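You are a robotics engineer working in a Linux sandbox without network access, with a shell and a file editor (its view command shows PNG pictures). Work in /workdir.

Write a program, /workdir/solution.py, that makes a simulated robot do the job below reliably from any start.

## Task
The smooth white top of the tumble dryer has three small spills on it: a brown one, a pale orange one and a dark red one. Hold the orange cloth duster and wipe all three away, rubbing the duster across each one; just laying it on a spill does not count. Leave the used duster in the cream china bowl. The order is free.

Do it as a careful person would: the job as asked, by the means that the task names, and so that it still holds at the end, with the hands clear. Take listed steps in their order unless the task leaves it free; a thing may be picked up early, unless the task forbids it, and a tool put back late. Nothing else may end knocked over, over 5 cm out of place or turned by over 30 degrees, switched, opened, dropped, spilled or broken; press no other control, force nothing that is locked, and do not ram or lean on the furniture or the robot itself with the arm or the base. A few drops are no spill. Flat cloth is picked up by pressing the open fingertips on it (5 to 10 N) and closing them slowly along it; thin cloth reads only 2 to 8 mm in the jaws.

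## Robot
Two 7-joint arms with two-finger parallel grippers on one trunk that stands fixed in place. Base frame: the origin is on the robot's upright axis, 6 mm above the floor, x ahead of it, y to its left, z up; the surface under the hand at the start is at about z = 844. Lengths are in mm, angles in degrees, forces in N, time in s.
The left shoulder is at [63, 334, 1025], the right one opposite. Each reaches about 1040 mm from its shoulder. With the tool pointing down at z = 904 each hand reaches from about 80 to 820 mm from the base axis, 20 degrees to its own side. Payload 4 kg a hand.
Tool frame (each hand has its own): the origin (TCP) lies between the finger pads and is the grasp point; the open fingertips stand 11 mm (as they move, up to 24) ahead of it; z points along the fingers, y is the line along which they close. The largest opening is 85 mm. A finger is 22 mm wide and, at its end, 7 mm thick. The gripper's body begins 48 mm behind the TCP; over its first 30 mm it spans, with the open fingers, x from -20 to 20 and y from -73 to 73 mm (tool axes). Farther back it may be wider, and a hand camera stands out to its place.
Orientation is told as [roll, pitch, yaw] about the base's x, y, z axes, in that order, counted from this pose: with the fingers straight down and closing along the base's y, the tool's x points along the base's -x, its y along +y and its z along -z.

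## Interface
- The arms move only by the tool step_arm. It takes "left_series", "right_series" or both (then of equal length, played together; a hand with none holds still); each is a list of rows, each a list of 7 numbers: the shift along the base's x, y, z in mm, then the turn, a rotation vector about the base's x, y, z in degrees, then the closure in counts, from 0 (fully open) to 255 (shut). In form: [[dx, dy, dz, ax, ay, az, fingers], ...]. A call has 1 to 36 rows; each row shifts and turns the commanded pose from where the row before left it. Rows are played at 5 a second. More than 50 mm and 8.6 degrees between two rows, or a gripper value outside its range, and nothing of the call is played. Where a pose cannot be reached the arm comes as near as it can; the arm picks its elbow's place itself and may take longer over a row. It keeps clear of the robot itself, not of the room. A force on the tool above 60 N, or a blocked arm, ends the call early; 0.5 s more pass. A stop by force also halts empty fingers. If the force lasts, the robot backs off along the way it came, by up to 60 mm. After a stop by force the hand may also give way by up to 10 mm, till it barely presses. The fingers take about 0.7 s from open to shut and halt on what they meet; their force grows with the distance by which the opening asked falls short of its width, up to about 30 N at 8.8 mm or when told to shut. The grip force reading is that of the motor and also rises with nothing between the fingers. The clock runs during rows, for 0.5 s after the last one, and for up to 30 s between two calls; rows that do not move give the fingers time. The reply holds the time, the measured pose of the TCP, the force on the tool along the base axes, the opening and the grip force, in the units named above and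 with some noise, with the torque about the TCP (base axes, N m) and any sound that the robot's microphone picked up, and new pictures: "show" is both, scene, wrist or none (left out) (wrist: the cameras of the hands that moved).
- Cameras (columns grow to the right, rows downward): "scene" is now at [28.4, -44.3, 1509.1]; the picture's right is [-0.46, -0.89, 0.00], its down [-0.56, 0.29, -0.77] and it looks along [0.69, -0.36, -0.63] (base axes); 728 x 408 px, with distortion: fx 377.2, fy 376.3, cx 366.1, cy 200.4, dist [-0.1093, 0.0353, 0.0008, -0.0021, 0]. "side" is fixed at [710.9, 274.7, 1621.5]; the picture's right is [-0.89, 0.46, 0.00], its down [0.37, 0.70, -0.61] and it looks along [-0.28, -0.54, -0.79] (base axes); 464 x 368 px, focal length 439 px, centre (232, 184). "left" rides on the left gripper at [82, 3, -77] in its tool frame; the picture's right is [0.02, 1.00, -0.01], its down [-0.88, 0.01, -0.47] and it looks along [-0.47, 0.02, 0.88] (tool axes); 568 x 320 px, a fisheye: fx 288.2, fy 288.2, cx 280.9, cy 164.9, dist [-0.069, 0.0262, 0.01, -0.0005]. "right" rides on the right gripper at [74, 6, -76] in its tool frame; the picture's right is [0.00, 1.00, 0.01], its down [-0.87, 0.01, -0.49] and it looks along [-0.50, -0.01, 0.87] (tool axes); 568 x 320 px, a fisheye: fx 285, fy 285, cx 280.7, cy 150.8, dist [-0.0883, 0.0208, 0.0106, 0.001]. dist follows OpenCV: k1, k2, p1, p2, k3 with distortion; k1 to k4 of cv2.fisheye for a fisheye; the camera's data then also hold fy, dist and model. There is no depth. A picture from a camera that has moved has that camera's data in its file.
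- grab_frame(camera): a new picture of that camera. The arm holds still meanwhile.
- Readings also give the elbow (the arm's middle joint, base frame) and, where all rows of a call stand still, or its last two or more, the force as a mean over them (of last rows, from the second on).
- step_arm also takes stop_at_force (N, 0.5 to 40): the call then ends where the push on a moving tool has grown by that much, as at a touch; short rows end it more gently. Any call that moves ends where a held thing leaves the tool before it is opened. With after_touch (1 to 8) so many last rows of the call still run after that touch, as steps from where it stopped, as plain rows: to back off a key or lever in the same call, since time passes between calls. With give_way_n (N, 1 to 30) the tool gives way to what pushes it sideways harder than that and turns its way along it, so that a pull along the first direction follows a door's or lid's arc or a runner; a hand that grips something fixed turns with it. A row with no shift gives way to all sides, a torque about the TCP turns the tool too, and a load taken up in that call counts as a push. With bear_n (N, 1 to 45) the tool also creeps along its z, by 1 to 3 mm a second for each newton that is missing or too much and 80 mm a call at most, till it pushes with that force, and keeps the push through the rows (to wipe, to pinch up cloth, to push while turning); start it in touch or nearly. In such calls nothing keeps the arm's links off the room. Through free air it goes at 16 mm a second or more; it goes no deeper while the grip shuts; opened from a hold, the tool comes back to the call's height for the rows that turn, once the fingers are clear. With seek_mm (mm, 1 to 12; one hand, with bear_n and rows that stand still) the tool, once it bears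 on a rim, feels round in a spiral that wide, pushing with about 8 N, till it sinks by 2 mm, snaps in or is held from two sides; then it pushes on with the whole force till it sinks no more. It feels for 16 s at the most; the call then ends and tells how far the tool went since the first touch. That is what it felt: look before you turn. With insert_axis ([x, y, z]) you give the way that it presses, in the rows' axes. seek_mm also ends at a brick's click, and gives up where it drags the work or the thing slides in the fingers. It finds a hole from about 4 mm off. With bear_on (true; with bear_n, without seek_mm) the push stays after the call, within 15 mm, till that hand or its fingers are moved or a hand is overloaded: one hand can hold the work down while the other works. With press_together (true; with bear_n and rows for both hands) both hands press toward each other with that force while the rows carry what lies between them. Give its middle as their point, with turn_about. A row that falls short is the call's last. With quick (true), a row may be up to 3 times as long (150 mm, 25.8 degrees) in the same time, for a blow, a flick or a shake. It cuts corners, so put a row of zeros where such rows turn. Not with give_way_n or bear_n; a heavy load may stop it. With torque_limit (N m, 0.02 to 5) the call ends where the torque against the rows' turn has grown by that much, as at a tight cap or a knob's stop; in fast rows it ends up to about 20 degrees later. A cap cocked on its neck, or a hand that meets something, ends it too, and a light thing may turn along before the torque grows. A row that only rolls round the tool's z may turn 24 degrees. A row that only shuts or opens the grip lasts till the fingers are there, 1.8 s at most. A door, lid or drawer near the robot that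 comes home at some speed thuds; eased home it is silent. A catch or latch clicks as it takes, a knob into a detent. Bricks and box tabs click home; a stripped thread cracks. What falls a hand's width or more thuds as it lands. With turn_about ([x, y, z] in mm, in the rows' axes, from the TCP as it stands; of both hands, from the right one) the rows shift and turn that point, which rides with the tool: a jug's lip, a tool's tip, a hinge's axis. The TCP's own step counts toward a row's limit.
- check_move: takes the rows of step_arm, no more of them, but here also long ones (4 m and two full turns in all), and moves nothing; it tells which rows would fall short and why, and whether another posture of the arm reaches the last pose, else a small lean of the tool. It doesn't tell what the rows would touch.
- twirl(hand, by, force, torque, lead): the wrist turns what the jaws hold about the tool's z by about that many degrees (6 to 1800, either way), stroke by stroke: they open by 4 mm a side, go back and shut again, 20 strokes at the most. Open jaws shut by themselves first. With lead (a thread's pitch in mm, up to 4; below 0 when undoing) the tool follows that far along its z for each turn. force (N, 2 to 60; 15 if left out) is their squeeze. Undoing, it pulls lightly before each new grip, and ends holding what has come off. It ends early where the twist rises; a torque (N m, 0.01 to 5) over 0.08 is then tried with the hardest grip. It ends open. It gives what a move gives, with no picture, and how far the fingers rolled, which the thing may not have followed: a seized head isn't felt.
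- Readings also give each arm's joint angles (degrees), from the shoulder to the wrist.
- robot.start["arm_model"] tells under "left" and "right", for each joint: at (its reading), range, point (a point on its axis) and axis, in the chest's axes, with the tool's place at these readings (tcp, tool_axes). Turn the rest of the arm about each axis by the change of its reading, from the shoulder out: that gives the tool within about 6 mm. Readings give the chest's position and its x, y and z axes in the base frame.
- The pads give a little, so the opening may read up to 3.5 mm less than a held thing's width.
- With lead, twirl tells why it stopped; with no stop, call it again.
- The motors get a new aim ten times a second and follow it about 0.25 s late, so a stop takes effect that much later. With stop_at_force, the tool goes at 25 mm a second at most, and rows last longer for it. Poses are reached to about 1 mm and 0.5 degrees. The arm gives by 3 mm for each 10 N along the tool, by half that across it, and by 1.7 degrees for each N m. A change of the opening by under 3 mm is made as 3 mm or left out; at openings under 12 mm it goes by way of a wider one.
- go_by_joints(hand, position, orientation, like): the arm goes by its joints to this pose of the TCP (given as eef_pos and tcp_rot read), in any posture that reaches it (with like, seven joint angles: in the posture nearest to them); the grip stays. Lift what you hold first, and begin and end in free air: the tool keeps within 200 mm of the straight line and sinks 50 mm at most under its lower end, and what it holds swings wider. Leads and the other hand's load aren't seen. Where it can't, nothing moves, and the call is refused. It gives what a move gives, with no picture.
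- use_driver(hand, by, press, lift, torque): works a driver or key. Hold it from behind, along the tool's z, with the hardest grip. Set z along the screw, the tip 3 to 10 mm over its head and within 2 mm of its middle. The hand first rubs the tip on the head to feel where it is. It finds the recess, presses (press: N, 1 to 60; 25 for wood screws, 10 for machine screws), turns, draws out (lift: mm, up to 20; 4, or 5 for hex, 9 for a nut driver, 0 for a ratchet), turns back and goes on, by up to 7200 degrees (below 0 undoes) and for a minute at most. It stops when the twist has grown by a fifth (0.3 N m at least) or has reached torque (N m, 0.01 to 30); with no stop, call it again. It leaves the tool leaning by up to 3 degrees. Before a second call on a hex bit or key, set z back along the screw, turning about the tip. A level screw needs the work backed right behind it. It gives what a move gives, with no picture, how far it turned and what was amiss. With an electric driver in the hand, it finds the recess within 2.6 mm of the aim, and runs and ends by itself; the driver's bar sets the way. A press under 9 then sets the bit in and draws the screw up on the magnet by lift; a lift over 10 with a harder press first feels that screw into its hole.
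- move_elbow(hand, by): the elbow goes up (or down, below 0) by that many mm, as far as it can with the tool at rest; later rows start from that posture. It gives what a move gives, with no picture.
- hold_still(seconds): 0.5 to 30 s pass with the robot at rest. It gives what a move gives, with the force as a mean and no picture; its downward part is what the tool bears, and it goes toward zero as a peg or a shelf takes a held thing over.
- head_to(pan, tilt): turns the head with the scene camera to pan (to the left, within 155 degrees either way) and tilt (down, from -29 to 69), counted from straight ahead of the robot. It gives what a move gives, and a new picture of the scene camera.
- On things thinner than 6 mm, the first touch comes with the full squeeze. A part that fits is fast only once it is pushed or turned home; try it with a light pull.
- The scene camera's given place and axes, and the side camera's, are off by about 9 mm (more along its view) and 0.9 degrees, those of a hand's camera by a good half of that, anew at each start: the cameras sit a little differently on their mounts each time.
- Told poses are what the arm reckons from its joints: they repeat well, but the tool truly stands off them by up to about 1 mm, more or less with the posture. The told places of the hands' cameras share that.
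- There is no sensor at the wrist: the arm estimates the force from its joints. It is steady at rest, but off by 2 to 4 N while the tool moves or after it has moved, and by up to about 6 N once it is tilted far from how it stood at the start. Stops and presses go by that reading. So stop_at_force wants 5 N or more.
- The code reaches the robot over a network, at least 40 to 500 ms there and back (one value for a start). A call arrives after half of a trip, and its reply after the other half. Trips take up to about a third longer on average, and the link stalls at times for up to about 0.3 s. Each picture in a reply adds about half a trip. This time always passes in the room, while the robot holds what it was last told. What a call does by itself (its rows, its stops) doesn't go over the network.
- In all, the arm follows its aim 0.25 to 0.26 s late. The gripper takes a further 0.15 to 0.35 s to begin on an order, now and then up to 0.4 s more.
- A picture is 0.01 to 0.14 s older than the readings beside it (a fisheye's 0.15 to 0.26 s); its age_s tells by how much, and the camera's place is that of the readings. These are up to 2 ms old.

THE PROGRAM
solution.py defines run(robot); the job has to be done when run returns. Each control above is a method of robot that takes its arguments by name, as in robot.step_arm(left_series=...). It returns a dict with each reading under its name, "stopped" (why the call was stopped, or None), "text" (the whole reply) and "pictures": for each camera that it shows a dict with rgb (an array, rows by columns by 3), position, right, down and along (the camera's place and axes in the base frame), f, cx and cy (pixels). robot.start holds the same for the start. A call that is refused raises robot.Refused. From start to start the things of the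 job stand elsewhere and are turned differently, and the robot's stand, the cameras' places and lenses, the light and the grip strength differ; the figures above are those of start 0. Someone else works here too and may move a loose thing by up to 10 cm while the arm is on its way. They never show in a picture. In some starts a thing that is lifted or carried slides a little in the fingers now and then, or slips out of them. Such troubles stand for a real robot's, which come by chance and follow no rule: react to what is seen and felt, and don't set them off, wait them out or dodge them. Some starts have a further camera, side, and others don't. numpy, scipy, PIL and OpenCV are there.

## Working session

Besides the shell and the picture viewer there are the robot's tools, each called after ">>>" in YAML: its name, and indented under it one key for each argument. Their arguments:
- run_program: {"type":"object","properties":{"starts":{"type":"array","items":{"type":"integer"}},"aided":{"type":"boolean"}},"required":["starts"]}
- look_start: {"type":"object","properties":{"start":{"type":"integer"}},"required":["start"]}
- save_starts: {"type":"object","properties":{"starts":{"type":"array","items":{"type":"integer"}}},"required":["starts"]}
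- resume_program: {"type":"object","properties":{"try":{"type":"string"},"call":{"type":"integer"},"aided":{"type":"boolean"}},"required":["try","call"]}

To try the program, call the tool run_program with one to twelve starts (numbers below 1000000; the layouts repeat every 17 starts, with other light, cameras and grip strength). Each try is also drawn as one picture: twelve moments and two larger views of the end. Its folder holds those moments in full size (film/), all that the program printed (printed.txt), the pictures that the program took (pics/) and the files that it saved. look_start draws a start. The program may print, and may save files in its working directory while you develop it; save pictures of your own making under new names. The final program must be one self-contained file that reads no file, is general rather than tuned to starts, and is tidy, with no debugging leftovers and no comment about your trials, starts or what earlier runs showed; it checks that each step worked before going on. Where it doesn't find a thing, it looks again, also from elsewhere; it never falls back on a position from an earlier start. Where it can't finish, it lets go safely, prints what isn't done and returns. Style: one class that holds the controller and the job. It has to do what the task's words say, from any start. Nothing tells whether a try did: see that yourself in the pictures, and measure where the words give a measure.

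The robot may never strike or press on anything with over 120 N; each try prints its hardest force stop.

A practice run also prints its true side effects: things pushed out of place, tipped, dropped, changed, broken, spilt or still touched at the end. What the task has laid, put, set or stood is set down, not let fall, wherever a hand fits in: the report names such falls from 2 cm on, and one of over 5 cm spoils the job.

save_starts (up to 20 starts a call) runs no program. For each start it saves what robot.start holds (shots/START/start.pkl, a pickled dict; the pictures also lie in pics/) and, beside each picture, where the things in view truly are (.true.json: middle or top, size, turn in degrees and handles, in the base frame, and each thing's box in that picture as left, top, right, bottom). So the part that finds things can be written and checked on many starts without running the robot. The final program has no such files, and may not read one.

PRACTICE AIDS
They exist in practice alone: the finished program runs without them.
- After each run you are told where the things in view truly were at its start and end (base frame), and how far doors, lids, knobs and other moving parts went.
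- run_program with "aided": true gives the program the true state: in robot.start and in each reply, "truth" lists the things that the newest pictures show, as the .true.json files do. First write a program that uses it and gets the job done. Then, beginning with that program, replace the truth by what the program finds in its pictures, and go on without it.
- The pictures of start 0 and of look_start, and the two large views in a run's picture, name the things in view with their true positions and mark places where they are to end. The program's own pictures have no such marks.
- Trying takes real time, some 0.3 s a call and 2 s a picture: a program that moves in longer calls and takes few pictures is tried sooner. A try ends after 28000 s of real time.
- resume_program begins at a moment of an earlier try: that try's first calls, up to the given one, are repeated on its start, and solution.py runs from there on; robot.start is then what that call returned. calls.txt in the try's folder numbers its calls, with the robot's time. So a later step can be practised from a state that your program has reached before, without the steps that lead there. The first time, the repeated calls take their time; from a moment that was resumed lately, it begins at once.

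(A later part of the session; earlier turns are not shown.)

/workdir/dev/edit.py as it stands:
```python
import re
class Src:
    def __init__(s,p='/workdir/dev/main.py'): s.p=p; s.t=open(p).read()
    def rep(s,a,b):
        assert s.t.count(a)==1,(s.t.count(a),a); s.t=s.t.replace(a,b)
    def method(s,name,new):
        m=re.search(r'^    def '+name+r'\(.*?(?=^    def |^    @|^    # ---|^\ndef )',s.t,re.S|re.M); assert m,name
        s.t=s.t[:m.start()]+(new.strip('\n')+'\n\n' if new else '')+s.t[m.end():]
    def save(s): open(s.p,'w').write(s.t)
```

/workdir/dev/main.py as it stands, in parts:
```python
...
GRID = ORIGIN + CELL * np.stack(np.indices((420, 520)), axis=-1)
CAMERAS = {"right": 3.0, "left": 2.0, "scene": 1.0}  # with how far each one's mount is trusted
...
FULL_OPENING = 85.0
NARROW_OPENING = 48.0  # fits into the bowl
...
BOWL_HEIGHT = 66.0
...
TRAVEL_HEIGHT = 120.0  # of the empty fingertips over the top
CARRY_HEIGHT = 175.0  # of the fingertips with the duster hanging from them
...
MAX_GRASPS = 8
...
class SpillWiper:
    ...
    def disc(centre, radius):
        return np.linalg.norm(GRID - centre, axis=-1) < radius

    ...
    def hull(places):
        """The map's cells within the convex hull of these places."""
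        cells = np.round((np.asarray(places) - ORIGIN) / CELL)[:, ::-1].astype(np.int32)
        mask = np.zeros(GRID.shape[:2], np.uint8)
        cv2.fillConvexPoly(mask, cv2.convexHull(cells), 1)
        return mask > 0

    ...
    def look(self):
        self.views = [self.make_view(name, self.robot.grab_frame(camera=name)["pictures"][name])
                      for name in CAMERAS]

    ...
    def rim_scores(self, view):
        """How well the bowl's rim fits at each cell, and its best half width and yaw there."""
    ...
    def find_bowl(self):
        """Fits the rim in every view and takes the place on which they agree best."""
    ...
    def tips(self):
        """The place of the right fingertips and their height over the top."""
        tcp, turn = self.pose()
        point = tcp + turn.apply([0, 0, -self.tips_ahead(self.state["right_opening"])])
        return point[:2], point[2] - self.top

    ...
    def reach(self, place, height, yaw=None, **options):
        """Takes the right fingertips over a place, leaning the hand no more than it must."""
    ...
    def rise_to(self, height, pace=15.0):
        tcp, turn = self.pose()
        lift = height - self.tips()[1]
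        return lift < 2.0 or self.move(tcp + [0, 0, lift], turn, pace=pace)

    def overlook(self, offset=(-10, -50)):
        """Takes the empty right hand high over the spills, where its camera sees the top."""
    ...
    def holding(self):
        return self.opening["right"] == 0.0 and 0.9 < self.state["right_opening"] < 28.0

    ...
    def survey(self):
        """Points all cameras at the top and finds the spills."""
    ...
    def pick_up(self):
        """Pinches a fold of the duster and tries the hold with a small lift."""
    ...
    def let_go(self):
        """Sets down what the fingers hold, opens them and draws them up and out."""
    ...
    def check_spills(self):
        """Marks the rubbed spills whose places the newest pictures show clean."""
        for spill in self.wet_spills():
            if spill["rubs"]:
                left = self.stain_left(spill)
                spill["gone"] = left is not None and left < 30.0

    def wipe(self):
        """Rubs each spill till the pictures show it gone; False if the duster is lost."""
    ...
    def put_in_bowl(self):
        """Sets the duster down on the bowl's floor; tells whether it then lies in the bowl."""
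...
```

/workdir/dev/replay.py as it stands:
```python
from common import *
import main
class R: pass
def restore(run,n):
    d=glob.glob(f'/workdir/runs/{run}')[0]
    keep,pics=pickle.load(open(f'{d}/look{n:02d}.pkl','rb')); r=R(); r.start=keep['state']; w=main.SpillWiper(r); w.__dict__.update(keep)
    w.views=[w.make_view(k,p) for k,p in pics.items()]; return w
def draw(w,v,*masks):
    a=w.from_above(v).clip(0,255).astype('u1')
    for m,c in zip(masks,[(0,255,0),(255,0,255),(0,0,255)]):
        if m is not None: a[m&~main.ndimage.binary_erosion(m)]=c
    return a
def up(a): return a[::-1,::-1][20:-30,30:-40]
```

```bash
cd /workdir; sed -n 292,314p dev/main.py; cat > dev/t_bowl.py <<'E'
from replay import *
import re,sys
from multiprocessing import Pool
def one(d):
    out=[]
    t=open(d+'/log.txt').read().splitlines()
    for i,l in enumerate(t):
        if ' look ' in l and 'carry_to_bowl' in t[i-1]:
            n=int(l.split()[2]); w=restore(os.path.basename(d),n)
            if 'china bowl' not in w.truth: continue
            T=np.array(w.truth['china bowl']['centre'][:2])
            row=[]
            for v in w.views:
                s,sh=w.rim_scores(v); s=np.where(w.disc(T,35),s,-1); k=np.unravel_index(s.argmax(),s.shape)
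                row.append(f"{v['name'][0]} {(main.GRID[k]-T).round()} raw {(main.GRID[k]-T-w.camera_shift[v['name']][:2]).round()} {s[k]:.2f} {sh[k][0]:.0f}")
            w.find_bowl()
            out.append(f"{d.split('start')[1]:>2} h{w.tips()[1]:.0f} est {(w.bowl['centre']-T).round()} | "+' | '.join(row))
    return out
if __name__=='__main__':
    cv2.setNumThreads(1)
    with Pool(4) as p:
        for o in p.map(one,sorted(glob.glob('/workdir/runs/00[56]_*'))): print('\n'.join(o))
E
cd dev; time python3 t_bowl.py | sed 's/\. / /g; s/\.\]/]/g; s/  */ /g'
```

```text
        return np.max(scores, axis=0) + creaminess, np.array(shapes)[np.argmax(scores, axis=0)]

    def find_bowl(self):
        """Fits the rim in every view and takes the place on which they agree best."""
        fits = [self.rim_scores(view) for view in self.views]
        votes = sum(ndimage.maximum_filter(np.maximum(score - 0.25, 0.0), 11) ** 2
                    + 0.1 * np.maximum(score - 0.25, 0.0) ** 2 for score, _ in fits)
        place = GRID[np.unravel_index(votes.argmax(), votes.shape)]
        known = self.bowl is not None and np.linalg.norm(place - self.bowl["centre"]) < 25.0
        found = []
        for score, shapes in fits:
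            score = np.where(self.disc(place, 28.0), score, 0.0)
            cell = np.unravel_index(score.argmax(), score.shape)
            found.append((score[cell], GRID[cell], shapes[cell]))
        scores, centres, shapes = (np.array(column) for column in zip(*found))
        if scores.max() < (BOWL_STILL_THERE if known else BOWL_FOUND):
            return False
        half, yaw = shapes[scores.argmax()]
        weights = np.maximum(scores - 0.35, 0.0)
        self.bowl = {"centre": np.average(centres, axis=0, weights=weights),
                     "half": half, "yaw": yaw, "scores": scores}
        return True




10 h175 est [0 1] | r [3 7] raw [ 0 12] 0.34 73 | l [3 1] raw [12 -2] 0.61 73 | s [-3 1] raw [-8 -5] 0.56 73
10 h106 est [2 0] | r [ 5 -1] raw [2 4] 0.57 73 | l [3 1] raw [12 -2] 0.60 73 | s [-1 1] raw [-6 -5] 0.62 73
12 h176 est [-12 1] | r [-8 -3] raw [-3 -5] 0.41 77 | l [-4 1] raw [-8 -0] 0.53 81 | s [-20 3] raw [-30 15] 0.55 81
12 h106 est [-20 -2] | r [-10 -5] raw [-5 -7] 0.42 77 | l [-2 5] raw [-6 4] 0.48 81 | s [-20 3] raw [-30 15] 0.50 81
13 h175 est [-12 8] | r [ 25 -23] raw [ 21 -21] 0.13 73 | l [-11 7] raw [-9 9] 0.55 73 | s [-13 9] raw [-4 7] 0.50 77
13 h105 est [-13 7] | r [-17 3] raw [-21 5] 0.37 73 | l [-11 7] raw [-9 9] 0.39 77 | s [-13 7] raw [-4 5] 0.55 77
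 2 h175 est [-5 -2] | r [-2 -7] raw [-6 -9] 0.45 73 | l [-8 1] raw [-6 2] 0.51 77 | s [-4 -1] raw [9 2] 0.50 77
 2 h107 est [-9 -5] | r [-4 -5] raw [-8 -7] 0.55 73 | l [-6 3] raw [-4 4] 0.33 77 | s [-26 -5] raw [-13 -2] 0.40 81
 3 h176 est [ 0 -2] | r [-4 0] raw [-1 -1] 0.44 73 | l [4 6] raw [4 5] 0.45 73 | s [ 0 -8] raw [-9 -2] 0.53 73
 3 h106 est [-3 -2] | r [-8 0] raw [-5 -1] 0.53 73 | l [2 0] raw [ 2 -1] 0.52 73 | s [-4 -6] raw [-13 -0] 0.59 73
 4 h174 est [2 1] | r [-7 -7] raw [-16 -3] 0.36 77 | l [-7 -1] raw [-7 2] 0.51 81 | s [9 3] raw [ 27 -10] 0.56 85
 4 h106 est [-13 -2] | r [-5 -5] raw [-14 -1] 0.48 81 | l [-17 13] raw [-17 16] 0.35 73 | s [-21 1] raw [ -3 -12] 0.47 85
 5 h175 est [-6 1] | r [-2 0] raw [2 1] 0.52 81 | l [-8 2] raw [-7 6] 0.52 81 | s [-8 2] raw [-15 -5] 0.63 81
 5 h107 est [-7 2] | r [-4 2] raw [-0 3] 0.59 81 | l [-12 6] raw [-11 10] 0.49 81 | s [-6 0] raw [-13 -7] 0.64 81
 6 h175 est [17 -9] | r [-3 -8] raw [ -5 -11] 0.34 73 | l [ 5 -10] raw [ 7 -1] 0.44 77 | s [21 -8] raw [ 36 -11] 0.60 85
 6 h107 est [ 5 -6] | r [-3 -8] raw [ -5 -11] 0.65 73 | l [ 1 -12] raw [ 3 -3] 0.46 77 | s [17 -2] raw [32 -5] 0.60 77
 7 h174 est [-13 5] | r [-10 -8] raw [-10 -9] 0.33 85 | l [-8 8] raw [-7 7] 0.47 81 | s [-16 4] raw [-25 5] 0.59 81
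 7 h106 est [-10 1] | r [-2 -2] raw [-2 -3] 0.51 85 | l [-4 18] raw [-3 17] 0.31 85 | s [-16 4] raw [-25 5] 0.57 81
 9 h175 est [ 3 -6] | r [0 0] raw [6 4] 0.47 77 | l [6 4] raw [3 2] 0.49 77 | s [ 2 -16] raw [ -7 -18] 0.56 77
 9 h106 est [-3 -8] | r [-6 -4] raw [-0 0] 0.57 73 | l [8 0] raw [ 5 -2] 0.48 81 | s [ -6 -18] raw [-15 -20] 0.54 73
real	0m29.636s
user	0m56.981s
sys	0m1.341s
```

```bash
cd /workdir/dev; cp main.py main_v1.py; python3 - <<'E'
from edit import Src
s=Src()
s.rep("weights = np.maximum(scores - 0.35, 0.0)","weights = np.maximum(scores - 0.35, 0.0) * np.square(list(CAMERAS.values()))")
s.rep("((NARROW_OPENING, 55.0), (FULL_OPENING, TRAVEL_HEIGHT)):","((NARROW_OPENING, BOWL_HEIGHT + 10.0),\n                                (FULL_OPENING, TRAVEL_HEIGHT)):")
s.rep("        self.on_top = []\n","        self.duster_home = None\n")
s.rep("        self.top_felt = False\n","")
s.rep("""        known = [other["centre"] for other in self.spills.values()] + self.on_top
        spots = GRID[::5, ::5][self.hull(known + [self.bowl["centre"]])[::5, ::5]]
""","""        on_top = [thing["centre"] for thing in (*self.spills.values(), self.bowl)]
        spots = GRID[::5, ::5][self.hull(on_top + [self.duster_home])[::5, ::5]]
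""")
s.rep("""        if not self.top_felt:
            self.top, self.top_felt = self.top + height - 1.0, True
            self.on_top.append(place)
""","""        if self.duster_home is None:
            self.duster_home = place
            self.top += height - 1.0
""")
s.method("work",'''
    def work(self):
        """Does the job, taking up the duster anew whenever it is lost."""
        self.survey()
        for _ in range(MAX_GRASPS):
            done = self.pick_up() and self.wipe() and self.put_in_bowl()
            self.let_go()
            self.overlook()
            self.look()
            self.check_spills()
            if done:
                return
        raise RuntimeError("could not keep hold of the duster")

    def give_up(self):
        """Lays a carried duster back where it lay, and clears the hand."""
        with suppress(self.robot.Refused):
            if self.holding() and self.tips()[1] > BOWL_HEIGHT / 2:
                self.rise_to(CARRY_HEIGHT)
                self.reach(self.duster_home, CARRY_HEIGHT, pace=15.0)
            self.let_go()
''')
s.rep("""({error}).")
            self.let_go()""","""({error}).")
            self.give_up()""")
s.rep('import cv2\n','from contextlib import suppress\n\nimport cv2\n')
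s.save()
E
grep -n "top_felt\|on_top" main.py wrap.py; cat main.py wrap.py > ../solution.py; python3 -m pyflakes main.py 2>&1 | head
```

```text
main.py:508:        on_top = [thing["centre"] for thing in (*self.spills.values(), self.bowl)]
main.py:509:        spots = GRID[::5, ::5][self.hull(on_top + [self.duster_home])[::5, ::5]]
python3.13: No module named pyflakes
```

>>> run_program:
  starts: [14,15,16,1003,20517,45678,300301,555556,777781,912345]

```text
start 14: the program ran to its end; ended at 114 s after 55 calls; force stops 0; side effects: none; picture: runs/008_start14/film.png
truly, at the start (base frame, mm): dusting cloth middle [574.0, -568.0, 854.0], its own corners [[496.0, -466.0, 854.0], [471.0, -641.0, 854.0], [647.0, -667.0, 854.0], [672.0, -492.0, 854.0]], 100% lying open; china bowl middle [755.0, -181.0, 891.0], turned -89.0 degrees; bottom left hardware drawers hardware drawer middle [195.0, -616.0, 1182.0], slid to 0.0 (shut 0.0, open 125.0); third left hardware drawers hardware drawer middle [195.0, -616.0, 1255.0], slid to 0.0 (shut 0.0, open 125.0); bottom second hardware drawers hardware drawer middle [98.0, -612.0, 1182.0], slid to 0.0 (shut 0.0, open 125.0); tumble dryer program dial middle [275.0, -349.0, 779.0], turned to 0.0 degrees (shut 0.0, open 315.0); third second hardware drawers hardware drawer middle [98.0, -612.0, 1255.0], slid to 0.0 (shut 0.0, open 125.0); nail brush middle [713.0, -388.0, 870.0], turned -108.0 degrees; tumble dryer water tank middle [365.0, -169.0, 771.0], slid to 0.0 (shut 0.0, open 200.0); second second hardware drawers hardware drawer middle [98.0, -612.0, 1328.0], slid to 0.0 (shut 0.0, open 125.0); bottom third hardware drawers hardware drawer middle [1.0, -609.0, 1182.0], slid to 0.0 (shut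 0.0, open 125.0)
truly, at the end (base frame, mm): dusting cloth middle [747.0, -176.0, 870.0], its own corners [[713.0, -212.0, 869.0], [750.0, -227.0, 859.0], [786.0, -146.0, 858.0], [738.0, -135.0, 858.0]], 35% lying open; china bowl middle [755.0, -181.0, 891.0], turned -89.0 degrees; nail brush middle [713.0, -388.0, 870.0], turned -108.0 degrees; bottom left hardware drawers hardware drawer middle [195.0, -616.0, 1182.0], slid to 0.0 (shut 0.0, open 125.0); third left hardware drawers hardware drawer middle [195.0, -616.0, 1255.0], slid to 0.0 (shut 0.0, open 125.0); tumble dryer program dial middle [275.0, -349.0, 779.0], turned to 0.0 degrees (shut 0.0, open 315.0); tumble dryer water tank middle [365.0, -169.0, 771.0], slid to 0.0 (shut 0.0, open 200.0); second left hardware drawers hardware drawer middle [195.0, -616.0, 1328.0], slid to 0.0 (shut 0.0, open 125.0)
truly, parts that move: bottom left hardware drawers hardware drawer slides from 0 (shut) to 125 (open) mm: 0 at the start, 0 to 0 on the way, 0 at the end; third left hardware drawers hardware drawer slides from 0 (shut) to 125 (open) mm: 0 at the start, 0 to 0 on the way, 0 at the end; bottom second hardware drawers hardware drawer slides from 0 (shut) to 125 (open) mm: 0 at the start, 0 to 0 on the way, 0 at the end; tumble dryer program dial turns from 0 (shut) to 315 (open) degrees: 0 at the start, 0 to 0 on the way, 0 at the end; third second hardware drawers hardware drawer slides from 0 (shut) to 125 (open) mm: 0 at the start, 0 to 0 on the way, 0 at the end; tumble dryer water tank slides from 0 (shut) to 200 (open) mm: 0 at the start, 0 to 0 on the way, 0 at the end; second second hardware drawers hardware drawer slides from 0 (shut) to 125 (open) mm: 0 at the start, 0 to 0 on the way, 0 at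 the end; bottom third hardware drawers hardware drawer slides from 0 (shut) to 125 (open) mm: 0 at the start, 0 to 0 on the way, 0 at the end

start 15: the program ran to its end; ended at 105 s after 55 calls; force stops 0; side effects: none; picture: runs/008_start15/film.png
truly, at the start (base frame, mm): dusting cloth middle [515.0, -585.0, 849.0], its own corners [[444.0, -478.0, 849.0], [408.0, -652.0, 849.0], [582.0, -688.0, 849.0], [617.0, -515.0, 849.0]], 100% lying open; china bowl middle [728.0, -169.0, 885.0], turned -104.0 degrees; bottom left hardware drawers hardware drawer middle [134.0, -610.0, 1177.0], slid to 0.0 (shut 0.0, open 125.0); nail brush middle [710.0, -398.0, 865.0], turned -47.0 degrees; second left hardware drawers hardware drawer middle [134.0, -610.0, 1323.0], slid to 0.0 (shut 0.0, open 125.0); tumble dryer power button middle [223.0, -504.0, 759.0], slid to -0.0 (shut 0.0, open 2.0); tumble dryer water tank middle [330.0, -174.0, 767.0], slid to 0.0 (shut 0.0, open 200.0); tumble dryer start button middle [213.0, -608.0, 759.0], slid to -0.0 (shut 0.0, open 2.0); bottom second hardware drawers hardware drawer middle [37.0, -601.0, 1177.0], slid to 0.0 (shut 0.0, open 125.0); tumble dryer program dial middle [230.0, -349.0, 775.0], turned to 0.0 degrees (shut 0.0, open 315.0); third second hardware drawers hardware drawer middle [37.0, -601.0, 1250.0], slid to 0.0 (shut 0.0, open 125.0)
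truly, at the end (base frame, mm): dusting cloth middle [719.0, -168.0, 869.0], its own corners [[669.0, -197.0, 873.0], [716.0, -214.0, 859.0], [762.0, -132.0, 861.0], [705.0, -127.0, 853.0]], 33% lying open; china bowl middle [728.0, -169.0, 885.0], turned -104.0 degrees; nail brush middle [710.0, -398.0, 865.0], turned -47.0 degrees; bottom left hardware drawers hardware drawer middle [134.0, -610.0, 1177.0], slid to 0.0 (shut 0.0, open 125.0); third left hardware drawers hardware drawer middle [134.0, -610.0, 1250.0], slid to 0.0 (shut 0.0, open 125.0); tumble dryer program dial middle [230.0, -349.0, 775.0], turned to 0.0 degrees (shut 0.0, open 315.0); tumble dryer water tank middle [330.0, -174.0, 767.0], slid to 0.0 (shut 0.0, open 200.0); second left hardware drawers hardware drawer middle [134.0, -610.0, 1323.0], slid to 0.0 (shut 0.0, open 125.0); tumble dryer power button middle [223.0, -504.0, 759.0], slid to -0.0 (shut 0.0, open 2.0)
truly, parts that move: bottom left hardware drawers hardware drawer slides from 0 (shut) to 125 (open) mm: 0 at the start, 0 to 0 on the way, 0 at the end; second left hardware drawers hardware drawer slides from 0 (shut) to 125 (open) mm: 0 at the start, 0 to 0 on the way, 0 at the end; tumble dryer power button slides from 0 (shut) to 2 (open) mm: -0 at the start, -0 to -0 on the way, -0 at the end; tumble dryer water tank slides from 0 (shut) to 200 (open) mm: 0 at the start, 0 to 0 on the way, 0 at the end; tumble dryer start button slides from 0 (shut) to 2 (open) mm: -0 at the start, -0 to -0 on the way, -0 at the end; bottom second hardware drawers hardware drawer slides from 0 (shut) to 125 (open) mm: 0 at the start, 0 to 0 on the way, 0 at the end; tumble dryer program dial turns from 0 (shut) to 315 (open) degrees: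 0 at the start, 0 to 0 on the way, 0 at the end; third second hardware drawers hardware drawer slides from 0 (shut) to 125 (open) mm: 0 at the start, 0 to 0 on the way, 0 at the end

start 16: the program ran to its end; ended at 111 s after 55 calls; force stops 0; side effects: none; picture: runs/008_start16/film.png
truly, at the start (base frame, mm): dusting cloth middle [591.0, -534.0, 853.0], its own corners [[507.0, -437.0, 853.0], [493.0, -614.0, 853.0], [670.0, -629.0, 853.0], [684.0, -452.0, 853.0]], 100% lying open; china bowl middle [655.0, -162.0, 889.0], turned 82.0 degrees; bottom left hardware drawers hardware drawer middle [215.0, -606.0, 1181.0], slid to 0.0 (shut 0.0, open 125.0); third left hardware drawers hardware drawer middle [215.0, -606.0, 1254.0], slid to 0.0 (shut 0.0, open 125.0); second left hardware drawers hardware drawer middle [215.0, -606.0, 1327.0], slid to 0.0 (shut 0.0, open 125.0); bottom second hardware drawers hardware drawer middle [118.0, -608.0, 1181.0], slid to 0.0 (shut 0.0, open 125.0); third second hardware drawers hardware drawer middle [118.0, -608.0, 1254.0], slid to 0.0 (shut 0.0, open 125.0); top left hardware drawers hardware drawer middle [215.0, -606.0, 1400.0], slid to 0.0 (shut 0.0, open 125.0); second second hardware drawers hardware drawer middle [118.0, -608.0, 1327.0], slid to 0.0 (shut 0.0, open 125.0); tumble dryer water tank middle [358.0, -149.0, 770.0], slid to 0.0 (shut 0.0, open 200.0); tumble dryer program dial middle [279.0, -334.0, 778.0], turned to 0.0 degrees (shut 0.0, open 315.0); bottom third hardware drawers hardware drawer middle [21.0, -610.0, 1181.0], slid to 0.0 (shut 0.0, open 125.0); nail brush middle [739.0, -369.0, 869.0], turned -142.0 degrees; third third hardware drawers hardware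 drawer middle [21.0, -610.0, 1254.0], slid to 0.0 (shut 0.0, open 125.0); top second hardware drawers hardware drawer middle [118.0, -608.0, 1400.0], slid to 0.0 (shut 0.0, open 125.0)
truly, at the end (base frame, mm): dusting cloth middle [643.0, -151.0, 871.0], its own corners [[597.0, -139.0, 873.0], [638.0, -207.0, 857.0], [692.0, -154.0, 857.0], [652.0, -132.0, 857.0]], 26% lying open; china bowl middle [655.0, -162.0, 889.0], turned 82.0 degrees; nail brush middle [739.0, -369.0, 869.0], turned -142.0 degrees; bottom left hardware drawers hardware drawer middle [215.0, -606.0, 1181.0], slid to 0.0 (shut 0.0, open 125.0); third left hardware drawers hardware drawer middle [215.0, -606.0, 1254.0], slid to 0.0 (shut 0.0, open 125.0); tumble dryer program dial middle [279.0, -334.0, 778.0], turned to 0.0 degrees (shut 0.0, open 315.0); tumble dryer water tank middle [358.0, -149.0, 770.0], slid to 0.0 (shut 0.0, open 200.0); second left hardware drawers hardware drawer middle [215.0, -606.0, 1327.0], slid to 0.0 (shut 0.0, open 125.0)
truly, parts that move: bottom left hardware drawers hardware drawer slides from 0 (shut) to 125 (open) mm: 0 at the start, 0 to 0 on the way, 0 at the end; third left hardware drawers hardware drawer slides from 0 (shut) to 125 (open) mm: 0 at the start, 0 to 0 on the way, 0 at the end; second left hardware drawers hardware drawer slides from 0 (shut) to 125 (open) mm: 0 at the start, 0 to 0 on the way, 0 at the end; bottom second hardware drawers hardware drawer slides from 0 (shut) to 125 (open) mm: 0 at the start, 0 to 0 on the way, 0 at the end; third second hardware drawers hardware drawer slides from 0 (shut) to 125 (open) mm: 0 at the start, 0 to 0 on the way, 0 at the end; top left hardware drawers hardware drawer slides from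 0 (shut) to 125 (open) mm: 0 at the start, 0 to 0 on the way, 0 at the end; second second hardware drawers hardware drawer slides from 0 (shut) to 125 (open) mm: 0 at the start, 0 to 0 on the way, 0 at the end; tumble dryer water tank slides from 0 (shut) to 200 (open) mm: 0 at the start, 0 to 0 on the way, 0 at the end

start 1003: the program ran to its end; ended at 113 s after 55 calls; force stops 0; side effects: none; picture: runs/008_start1003/film.png
truly, at the start (base frame, mm): dusting cloth middle [574.0, -497.0, 845.0], its own corners [[490.0, -400.0, 845.0], [476.0, -576.0, 845.0], [653.0, -591.0, 845.0], [667.0, -415.0, 845.0]], 100% lying open; china bowl middle [744.0, -59.0, 879.0], turned 163.0 degrees; bottom left hardware drawers hardware drawer middle [198.0, -569.0, 1173.0], slid to 0.0 (shut 0.0, open 125.0); third left hardware drawers hardware drawer middle [198.0, -569.0, 1246.0], slid to 0.0 (shut 0.0, open 125.0); second left hardware drawers hardware drawer middle [198.0, -569.0, 1319.0], slid to 0.0 (shut 0.0, open 125.0); bottom second hardware drawers hardware drawer middle [101.0, -571.0, 1173.0], slid to 0.0 (shut 0.0, open 125.0); third second hardware drawers hardware drawer middle [101.0, -571.0, 1246.0], slid to 0.0 (shut 0.0, open 125.0); tumble dryer water tank middle [340.0, -112.0, 762.0], slid to 0.0 (shut 0.0, open 200.0); nail brush middle [723.0, -326.0, 861.0], turned -134.0 degrees; tumble dryer program dial middle [262.0, -297.0, 770.0], turned to 0.0 degrees (shut 0.0, open 315.0); bottom third hardware drawers hardware drawer middle [4.0, -573.0, 1173.0], slid to 0.0 (shut 0.0, open 125.0)
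truly, at the end (base frame, mm): dusting cloth middle [744.0, -63.0, 864.0], its own corners [[719.0, -100.0, 849.0], [723.0, -85.0, 858.0], [764.0, -12.0, 871.0], [776.0, -21.0, 849.0]], 29% lying open; china bowl middle [744.0, -59.0, 879.0], turned 163.0 degrees; nail brush middle [723.0, -326.0, 861.0], turned -134.0 degrees; bottom left hardware drawers hardware drawer middle [198.0, -569.0, 1173.0], slid to 0.0 (shut 0.0, open 125.0); third left hardware drawers hardware drawer middle [198.0, -569.0, 1246.0], slid to 0.0 (shut 0.0, open 125.0); tumble dryer program dial middle [262.0, -297.0, 770.0], turned to 0.0 degrees (shut 0.0, open 315.0); tumble dryer water tank middle [340.0, -112.0, 762.0], slid to 0.0 (shut 0.0, open 200.0); second left hardware drawers hardware drawer middle [198.0, -569.0, 1319.0], slid to 0.0 (shut 0.0, open 125.0)
truly, parts that move: bottom left hardware drawers hardware drawer slides from 0 (shut) to 125 (open) mm: 0 at the start, 0 to 0 on the way, 0 at the end; third left hardware drawers hardware drawer slides from 0 (shut) to 125 (open) mm: 0 at the start, 0 to 0 on the way, 0 at the end; second left hardware drawers hardware drawer slides from 0 (shut) to 125 (open) mm: 0 at the start, 0 to 0 on the way, 0 at the end; bottom second hardware drawers hardware drawer slides from 0 (shut) to 125 (open) mm: 0 at the start, 0 to 0 on the way, 0 at the end; third second hardware drawers hardware drawer slides from 0 (shut) to 125 (open) mm: 0 at the start, 0 to 0 on the way, 0 at the end; tumble dryer water tank slides from 0 (shut) to 200 (open) mm: 0 at the start, 0 to 0 on the way, 0 at the end; tumble dryer program dial turns from 0 (shut) to 315 (open) degrees: 0 at the start, 0 to 0 on the way, 0 at the end; bottom third hardware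 drawers hardware drawer slides from 0 (shut) to 125 (open) mm: 0 at the start, 0 to 0 on the way, 0 at the end

start 20517: the program ran to its end; ended at 115 s after 55 calls; force stops 0; side effects: none; picture: runs/008_start20517/film.png
truly, at the start (base frame, mm): dusting cloth middle [515.0, -585.0, 849.0], its own corners [[444.0, -478.0, 849.0], [408.0, -652.0, 849.0], [582.0, -688.0, 849.0], [617.0, -515.0, 849.0]], 100% lying open; china bowl middle [728.0, -169.0, 885.0], turned -104.0 degrees; bottom left hardware drawers hardware drawer middle [134.0, -610.0, 1177.0], slid to 0.0 (shut 0.0, open 125.0); third left hardware drawers hardware drawer middle [134.0, -610.0, 1250.0], slid to 0.0 (shut 0.0, open 125.0); bottom second hardware drawers hardware drawer middle [37.0, -601.0, 1177.0], slid to 0.0 (shut 0.0, open 125.0); tumble dryer water tank middle [330.0, -174.0, 767.0], slid to 0.0 (shut 0.0, open 200.0); third second hardware drawers hardware drawer middle [37.0, -601.0, 1250.0], slid to 0.0 (shut 0.0, open 125.0); tumble dryer program dial middle [230.0, -349.0, 775.0], turned to 0.0 degrees (shut 0.0, open 315.0); second second hardware drawers hardware drawer middle [37.0, -601.0, 1323.0], slid to 0.0 (shut 0.0, open 125.0); nail brush middle [710.0, -398.0, 865.0], turned -47.0 degrees
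truly, at the end (base frame, mm): dusting cloth middle [725.0, -158.0, 873.0], its own corners [[670.0, -162.0, 873.0], [722.0, -225.0, 883.0], [780.0, -124.0, 911.0], [711.0, -129.0, 853.0]], 32% lying open; china bowl middle [728.0, -169.0, 885.0], turned -104.0 degrees; nail brush middle [710.0, -398.0, 865.0], turned -47.0 degrees; bottom left hardware drawers hardware drawer middle [134.0, -610.0, 1177.0], slid to 0.0 (shut 0.0, open 125.0); third left hardware drawers hardware drawer middle [134.0, -610.0, 1250.0], slid to 0.0 (shut 0.0, open 125.0); tumble dryer program dial middle [230.0, -349.0, 775.0], turned to 0.0 degrees (shut 0.0, open 315.0); tumble dryer water tank middle [330.0, -174.0, 767.0], slid to 0.0 (shut 0.0, open 200.0); second left hardware drawers hardware drawer middle [134.0, -610.0, 1323.0], slid to 0.0 (shut 0.0, open 125.0)
truly, parts that move: bottom left hardware drawers hardware drawer slides from 0 (shut) to 125 (open) mm: 0 at the start, 0 to 0 on the way, 0 at the end; third left hardware drawers hardware drawer slides from 0 (shut) to 125 (open) mm: 0 at the start, 0 to 0 on the way, 0 at the end; bottom second hardware drawers hardware drawer slides from 0 (shut) to 125 (open) mm: 0 at the start, 0 to 0 on the way, 0 at the end; tumble dryer water tank slides from 0 (shut) to 200 (open) mm: 0 at the start, 0 to 0 on the way, 0 at the end; third second hardware drawers hardware drawer slides from 0 (shut) to 125 (open) mm: 0 at the start, 0 to 0 on the way, 0 at the end; tumble dryer program dial turns from 0 (shut) to 315 (open) degrees: 0 at the start, 0 to 0 on the way, 0 at the end; second second hardware drawers hardware drawer slides from 0 (shut) to 125 (open) mm: 0 at the start, 0 to 0 on the way, 0 at the end; second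 left hardware drawers hardware drawer slides from 0 (shut) to 125 (open) mm: 0 at the start, 0 to 0 on the way, 0 at the end

start 45678: the program ran to its end; ended at 134 s after 56 calls; force stops 0; side effects: none; picture: runs/008_start45678/film.png
truly, at the start (base frame, mm): dusting cloth middle [591.0, -534.0, 853.0], its own corners [[507.0, -437.0, 853.0], [493.0, -614.0, 853.0], [670.0, -629.0, 853.0], [684.0, -452.0, 853.0]], 100% lying open; china bowl middle [655.0, -162.0, 889.0], turned 82.0 degrees; bottom left hardware drawers hardware drawer middle [215.0, -606.0, 1181.0], slid to 0.0 (shut 0.0, open 125.0); third left hardware drawers hardware drawer middle [215.0, -606.0, 1254.0], slid to 0.0 (shut 0.0, open 125.0); bottom second hardware drawers hardware drawer middle [118.0, -608.0, 1181.0], slid to 0.0 (shut 0.0, open 125.0); second left hardware drawers hardware drawer middle [215.0, -606.0, 1327.0], slid to 0.0 (shut 0.0, open 125.0); third second hardware drawers hardware drawer middle [118.0, -608.0, 1254.0], slid to 0.0 (shut 0.0, open 125.0); tumble dryer start button middle [293.0, -594.0, 762.0], slid to -0.0 (shut 0.0, open 2.0); tumble dryer power button middle [291.0, -489.0, 762.0], slid to -0.0 (shut 0.0, open 2.0); tumble dryer program dial middle [279.0, -334.0, 778.0], turned to 0.0 degrees (shut 0.0, open 315.0); bottom third hardware drawers hardware drawer middle [21.0, -610.0, 1181.0], slid to 0.0 (shut 0.0, open 125.0); tumble dryer water tank middle [358.0, -149.0, 770.0], slid to 0.0 (shut 0.0, open 200.0); nail brush middle [739.0, -369.0, 869.0], turned -142.0 degrees
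truly, at the end (base frame, mm): dusting cloth middle [633.0, -162.0, 872.0], its own corners [[593.0, -197.0, 877.0], [594.0, -169.0, 876.0], [675.0, -186.0, 857.0], [619.0, -136.0, 858.0]], 28% lying open; china bowl middle [655.0, -162.0, 889.0], turned 82.0 degrees; nail brush middle [739.0, -369.0, 869.0], turned -142.0 degrees; bottom left hardware drawers hardware drawer middle [215.0, -606.0, 1181.0], slid to 0.0 (shut 0.0, open 125.0); third left hardware drawers hardware drawer middle [215.0, -606.0, 1254.0], slid to 0.0 (shut 0.0, open 125.0); tumble dryer program dial middle [279.0, -334.0, 778.0], turned to 0.0 degrees (shut 0.0, open 315.0); tumble dryer water tank middle [358.0, -149.0, 770.0], slid to 0.0 (shut 0.0, open 200.0); second left hardware drawers hardware drawer middle [215.0, -606.0, 1327.0], slid to 0.0 (shut 0.0, open 125.0); tumble dryer power button middle [291.0, -489.0, 762.0], slid to -0.0 (shut 0.0, open 2.0)
truly, parts that move: bottom left hardware drawers hardware drawer slides from 0 (shut) to 125 (open) mm: 0 at the start, 0 to 0 on the way, 0 at the end; third left hardware drawers hardware drawer slides from 0 (shut) to 125 (open) mm: 0 at the start, 0 to 0 on the way, 0 at the end; bottom second hardware drawers hardware drawer slides from 0 (shut) to 125 (open) mm: 0 at the start, 0 to 0 on the way, 0 at the end; second left hardware drawers hardware drawer slides from 0 (shut) to 125 (open) mm: 0 at the start, 0 to 0 on the way, 0 at the end; third second hardware drawers hardware drawer slides from 0 (shut) to 125 (open) mm: 0 at the start, 0 to 0 on the way, 0 at the end; tumble dryer start button slides from 0 (shut) to 2 (open) mm: -0 at the start, -0 to -0 on the way, -0 at the end; tumble dryer power button slides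 from 0 (shut) to 2 (open) mm: -0 at the start, -0 to -0 on the way, -0 at the end; tumble dryer program dial turns from 0 (shut) to 315 (open) degrees: 0 at the start, 0 to 0 on the way, 0 at the end

start 300301: the program ran to its end; ended at 108 s after 60 calls; force stops 0; side effects: none; picture: runs/008_start300301/film.png
truly, at the start (base frame, mm): dusting cloth middle [555.0, -541.0, 859.0], its own corners [[478.0, -439.0, 859.0], [453.0, -614.0, 859.0], [628.0, -640.0, 859.0], [653.0, -465.0, 859.0]], 100% lying open; china bowl middle [739.0, -179.0, 891.0], turned -158.0 degrees; bottom left hardware drawers hardware drawer middle [176.0, -589.0, 1187.0], slid to 0.0 (shut 0.0, open 125.0); tumble dryer program dial middle [257.0, -322.0, 785.0], turned to 0.0 degrees (shut 0.0, open 315.0); bottom second hardware drawers hardware drawer middle [79.0, -585.0, 1187.0], slid to 0.0 (shut 0.0, open 125.0); third left hardware drawers hardware drawer middle [176.0, -589.0, 1260.0], slid to 0.0 (shut 0.0, open 125.0); tumble dryer power button middle [259.0, -477.0, 769.0], slid to -0.0 (shut 0.0, open 2.0); third second hardware drawers hardware drawer middle [79.0, -585.0, 1260.0], slid to 0.0 (shut 0.0, open 125.0); tumble dryer start button middle [255.0, -582.0, 769.0], slid to -0.0 (shut 0.0, open 2.0); second left hardware drawers hardware drawer middle [176.0, -589.0, 1333.0], slid to 0.0 (shut 0.0, open 125.0); bottom third hardware drawers hardware drawer middle [-18.0, -581.0, 1187.0], slid to 0.0 (shut 0.0, open 125.0); second second hardware drawers hardware drawer middle [79.0, -585.0, 1333.0], slid to 0.0 (shut 0.0, open 125.0); tumble dryer water tank middle [347.0, -142.0, 777.0], slid to 0.0 (shut 0.0, open 200.0); third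 third hardware drawers hardware drawer middle [-18.0, -581.0, 1260.0], slid to 0.0 (shut 0.0, open 125.0); top left hardware drawers hardware drawer middle [176.0, -589.0, 1406.0], slid to 0.0 (shut 0.0, open 125.0); bottom right hardware drawers hardware drawer middle [-115.0, -577.0, 1187.0], slid to 0.0 (shut 0.0, open 125.0)
truly, at the end (base frame, mm): dusting cloth middle [736.0, -184.0, 873.0], its own corners [[729.0, -204.0, 876.0], [729.0, -227.0, 863.0], [766.0, -187.0, 863.0], [779.0, -170.0, 863.0]], 31% lying open; china bowl middle [739.0, -179.0, 891.0], turned -158.0 degrees; bottom left hardware drawers hardware drawer middle [176.0, -589.0, 1187.0], slid to 0.0 (shut 0.0, open 125.0); third left hardware drawers hardware drawer middle [176.0, -589.0, 1260.0], slid to -0.0 (shut 0.0, open 125.0); tumble dryer program dial middle [257.0, -322.0, 785.0], turned to 0.0 degrees (shut 0.0, open 315.0); nail brush middle [770.0, -397.0, 875.0], turned -137.0 degrees; tumble dryer water tank middle [347.0, -142.0, 777.0], slid to 0.0 (shut 0.0, open 200.0); second left hardware drawers hardware drawer middle [176.0, -589.0, 1333.0], slid to -0.0 (shut 0.0, open 125.0)
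truly, parts that move: bottom left hardware drawers hardware drawer slides from 0 (shut) to 125 (open) mm: 0 at the start, 0 to 0 on the way, 0 at the end; tumble dryer program dial turns from 0 (shut) to 315 (open) degrees: 0 at the start, 0 to 0 on the way, 0 at the end; bottom second hardware drawers hardware drawer slides from 0 (shut) to 125 (open) mm: 0 at the start, 0 to 0 on the way, 0 at the end; third left hardware drawers hardware drawer slides from 0 (shut) to 125 (open) mm: 0 at the start, 0 to 0 on the way, -0 at the end; tumble dryer power button slides from 0 (shut) to 2 (open) mm: -0 at the start, -0 to -0 on the way, -0 at the end; third second hardware drawers hardware drawer slides from 0 (shut) to 125 (open) mm: 0 at the start, 0 to 0 on the way, 0 at the end; tumble dryer start button slides from 0 (shut) to 2 (open) mm: -0 at the start, -0 to -0 on the way, -0 at the end; second left hardware drawers hardware drawer slides from 0 (shut) to 125 (open) mm: 0 at the start, 0 to 0 on the way, -0 at the end

start 555556: the program ran to its end; ended at 169 s after 77 calls; force stops 0; side effects: none; picture: runs/008_start555556/film.png
truly, at the start (base frame, mm): dusting cloth middle [555.0, -541.0, 859.0], its own corners [[477.0, -439.0, 859.0], [452.0, -614.0, 859.0], [628.0, -641.0, 859.0], [653.0, -465.0, 859.0]], 100% lying open; china bowl middle [739.0, -179.0, 891.0], turned -158.0 degrees; bottom left hardware drawers hardware drawer middle [176.0, -589.0, 1187.0], slid to 0.0 (shut 0.0, open 125.0); third left hardware drawers hardware drawer middle [176.0, -589.0, 1260.0], slid to 0.0 (shut 0.0, open 125.0); tumble dryer water tank middle [347.0, -142.0, 777.0], slid to 0.0 (shut 0.0, open 200.0); bottom third hardware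 drawers hardware drawer middle [-18.0, -581.0, 1187.0], slid to 0.0 (shut 0.0, open 125.0); third third hardware drawers hardware drawer middle [-18.0, -581.0, 1260.0], slid to 0.0 (shut 0.0, open 125.0); tumble dryer program dial middle [257.0, -322.0, 785.0], turned to 0.0 degrees (shut 0.0, open 315.0)
truly, at the end (base frame, mm): dusting cloth middle [723.0, -175.0, 881.0], its own corners [[688.0, -210.0, 880.0], [733.0, -223.0, 866.0], [772.0, -143.0, 863.0], [737.0, -152.0, 863.0]], 24% lying open; china bowl middle [739.0, -179.0, 891.0], turned -158.0 degrees; bottom left hardware drawers hardware drawer middle [176.0, -589.0, 1187.0], slid to 0.0 (shut 0.0, open 125.0); third left hardware drawers hardware drawer middle [176.0, -589.0, 1260.0], slid to 0.0 (shut 0.0, open 125.0); tumble dryer program dial middle [257.0, -322.0, 785.0], turned to 0.0 degrees (shut 0.0, open 315.0); nail brush middle [770.0, -397.0, 875.0], turned -137.0 degrees; tumble dryer water tank middle [347.0, -142.0, 777.0], slid to 0.0 (shut 0.0, open 200.0); second left hardware drawers hardware drawer middle [176.0, -589.0, 1333.0], slid to 0.0 (shut 0.0, open 125.0)
truly, parts that move: bottom left hardware drawers hardware drawer slides from 0 (shut) to 125 (open) mm: 0 at the start, 0 to 0 on the way, 0 at the end; third left hardware drawers hardware drawer slides from 0 (shut) to 125 (open) mm: 0 at the start, 0 to 0 on the way, 0 at the end; tumble dryer water tank slides from 0 (shut) to 200 (open) mm: 0 at the start, 0 to 0 on the way, 0 at the end; bottom third hardware drawers hardware drawer slides from 0 (shut) to 125 (open) mm: 0 at the start, 0 to 0 on the way, 0 at the end; third third hardware drawers hardware drawer slides from 0 (shut) to 125 (open) mm: 0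 at the start, 0 to 0 on the way, 0 at the end; tumble dryer program dial turns from 0 (shut) to 315 (open) degrees: 0 at the start, 0 to 0 on the way, 0 at the end; second left hardware drawers hardware drawer slides from 0 (shut) to 125 (open) mm: 0 at the start, 0 to 0 on the way, 0 at the end; third second hardware drawers hardware drawer slides from 0 (shut) to 125 (open) mm: 0 at the start, 0 to 0 on the way, 0 at the end

start 777781: the program ran to its end; ended at 117 s after 55 calls; force stops 0; side effects: none; picture: runs/008_start777781/film.png
truly, at the start (base frame, mm): dusting cloth middle [574.0, -568.0, 854.0], its own corners [[496.0, -465.0, 854.0], [472.0, -641.0, 854.0], [647.0, -667.0, 854.0], [672.0, -491.0, 854.0]], 100% lying open; china bowl middle [755.0, -181.0, 891.0], turned -89.0 degrees; bottom left hardware drawers hardware drawer middle [195.0, -616.0, 1182.0], slid to 0.0 (shut 0.0, open 125.0); third left hardware drawers hardware drawer middle [195.0, -616.0, 1255.0], slid to 0.0 (shut 0.0, open 125.0); tumble dryer water tank middle [365.0, -169.0, 771.0], slid to 0.0 (shut 0.0, open 200.0); second left hardware drawers hardware drawer middle [195.0, -616.0, 1328.0], slid to 0.0 (shut 0.0, open 125.0); bottom second hardware drawers hardware drawer middle [98.0, -612.0, 1182.0], slid to 0.0 (shut 0.0, open 125.0); tumble dryer start button middle [274.0, -609.0, 763.0], slid to -0.0 (shut 0.0, open 2.0); tumble dryer power button middle [277.0, -504.0, 763.0], slid to -0.0 (shut 0.0, open 2.0); third second hardware drawers hardware drawer middle [98.0, -612.0, 1255.0], slid to 0.0 (shut 0.0, open 125.0); top left hardware drawers hardware drawer middle [195.0, -616.0, 1401.0], slid to 0.0 (shut 0.0, open 125.0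); nail brush middle [713.0, -388.0, 870.0], turned -108.0 degrees; second second hardware drawers hardware drawer middle [98.0, -612.0, 1328.0], slid to 0.0 (shut 0.0, open 125.0); tumble dryer program dial middle [275.0, -349.0, 779.0], turned to 0.0 degrees (shut 0.0, open 315.0)
truly, at the end (base frame, mm): dusting cloth middle [748.0, -164.0, 887.0], its own corners [[716.0, -210.0, 859.0], [748.0, -243.0, 884.0], [818.0, -146.0, 916.0], [729.0, -128.0, 871.0]], 41% lying open; china bowl middle [755.0, -181.0, 891.0], turned -89.0 degrees; nail brush middle [713.0, -388.0, 870.0], turned -108.0 degrees; bottom left hardware drawers hardware drawer middle [195.0, -616.0, 1182.0], slid to 0.0 (shut 0.0, open 125.0); third left hardware drawers hardware drawer middle [195.0, -616.0, 1255.0], slid to 0.0 (shut 0.0, open 125.0); tumble dryer program dial middle [275.0, -349.0, 779.0], turned to 0.0 degrees (shut 0.0, open 315.0); tumble dryer water tank middle [365.0, -169.0, 771.0], slid to 0.0 (shut 0.0, open 200.0); second left hardware drawers hardware drawer middle [195.0, -616.0, 1328.0], slid to 0.0 (shut 0.0, open 125.0)
truly, parts that move: bottom left hardware drawers hardware drawer slides from 0 (shut) to 125 (open) mm: 0 at the start, 0 to 0 on the way, 0 at the end; third left hardware drawers hardware drawer slides from 0 (shut) to 125 (open) mm: 0 at the start, 0 to 0 on the way, 0 at the end; tumble dryer water tank slides from 0 (shut) to 200 (open) mm: 0 at the start, 0 to 0 on the way, 0 at the end; second left hardware drawers hardware drawer slides from 0 (shut) to 125 (open) mm: 0 at the start, 0 to 0 on the way, 0 at the end; bottom second hardware drawers hardware drawer slides from 0 (shut) to 125 (open) mm: 0 at the start, 0 to 0 on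 the way, 0 at the end; tumble dryer start button slides from 0 (shut) to 2 (open) mm: -0 at the start, -0 to -0 on the way, -0 at the end; tumble dryer power button slides from 0 (shut) to 2 (open) mm: -0 at the start, -0 to -0 on the way, -0 at the end; third second hardware drawers hardware drawer slides from 0 (shut) to 125 (open) mm: 0 at the start, 0 to 0 on the way, 0 at the end

start 912345: the program ran to its end; ended at 121 s after 55 calls; force stops 0; side effects: none; picture: runs/008_start912345/film.png
truly, at the start (base frame, mm): dusting cloth middle [517.0, -574.0, 848.0], its own corners [[448.0, -465.0, 848.0], [409.0, -638.0, 848.0], [582.0, -678.0, 848.0], [621.0, -505.0, 848.0]], 100% lying open; china bowl middle [723.0, -238.0, 884.0], turned -7.0 degrees; bottom left hardware drawers hardware drawer middle [136.0, -591.0, 1176.0], slid to 0.0 (shut 0.0, open 125.0); third left hardware drawers hardware drawer middle [136.0, -591.0, 1249.0], slid to 0.0 (shut 0.0, open 125.0); tumble dryer water tank middle [341.0, -159.0, 765.0], slid to 0.0 (shut 0.0, open 200.0); bottom second hardware drawers hardware drawer middle [39.0, -579.0, 1176.0], slid to 0.0 (shut 0.0, open 125.0); third second hardware drawers hardware drawer middle [39.0, -579.0, 1249.0], slid to 0.0 (shut 0.0, open 125.0); second second hardware drawers hardware drawer middle [39.0, -579.0, 1322.0], slid to 0.0 (shut 0.0, open 125.0); tumble dryer program dial middle [237.0, -331.0, 773.0], turned to 0.0 degrees (shut 0.0, open 315.0); nail brush middle [681.0, -398.0, 864.0], turned -131.0 degrees; top second hardware drawers hardware drawer middle [39.0, -579.0, 1395.0], slid to 0.0 (shut 0.0, open 125.0); bottom third hardware drawers hardware drawer middle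 [-57.0, -568.0, 1176.0], slid to 0.0 (shut 0.0, open 125.0)
truly, at the end (base frame, mm): dusting cloth middle [731.0, -231.0, 864.0], its own corners [[706.0, -204.0, 852.0], [698.0, -240.0, 852.0], [737.0, -246.0, 852.0], [747.0, -210.0, 852.0]], 26% lying open; china bowl middle [723.0, -238.0, 884.0], turned -7.0 degrees; nail brush middle [681.0, -398.0, 864.0], turned -131.0 degrees; bottom left hardware drawers hardware drawer middle [136.0, -591.0, 1176.0], slid to 0.0 (shut 0.0, open 125.0); third left hardware drawers hardware drawer middle [136.0, -591.0, 1249.0], slid to 0.0 (shut 0.0, open 125.0); tumble dryer program dial middle [237.0, -331.0, 773.0], turned to 0.0 degrees (shut 0.0, open 315.0); tumble dryer water tank middle [341.0, -159.0, 765.0], slid to 0.0 (shut 0.0, open 200.0); second left hardware drawers hardware drawer middle [136.0, -591.0, 1322.0], slid to 0.0 (shut 0.0, open 125.0)
truly, parts that move: bottom left hardware drawers hardware drawer slides from 0 (shut) to 125 (open) mm: 0 at the start, 0 to 0 on the way, 0 at the end; third left hardware drawers hardware drawer slides from 0 (shut) to 125 (open) mm: 0 at the start, 0 to 0 on the way, 0 at the end; tumble dryer water tank slides from 0 (shut) to 200 (open) mm: 0 at the start, 0 to 0 on the way, 0 at the end; bottom second hardware drawers hardware drawer slides from 0 (shut) to 125 (open) mm: 0 at the start, 0 to 0 on the way, 0 at the end; third second hardware drawers hardware drawer slides from 0 (shut) to 125 (open) mm: 0 at the start, 0 to 0 on the way, 0 at the end; second second hardware drawers hardware drawer slides from 0 (shut) to 125 (open) mm: 0 at the start, 0 to 0 on the way, 0 at the end; tumble dryer program dial turns from 0 (shut) to 315 (open) degrees: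 0 at the start, 0 to 0 on the way, 0 at the end; top second hardware drawers hardware drawer slides from 0 (shut) to 125 (open) mm: 0 at the start, 0 to 0 on the way, 0 at the end
```

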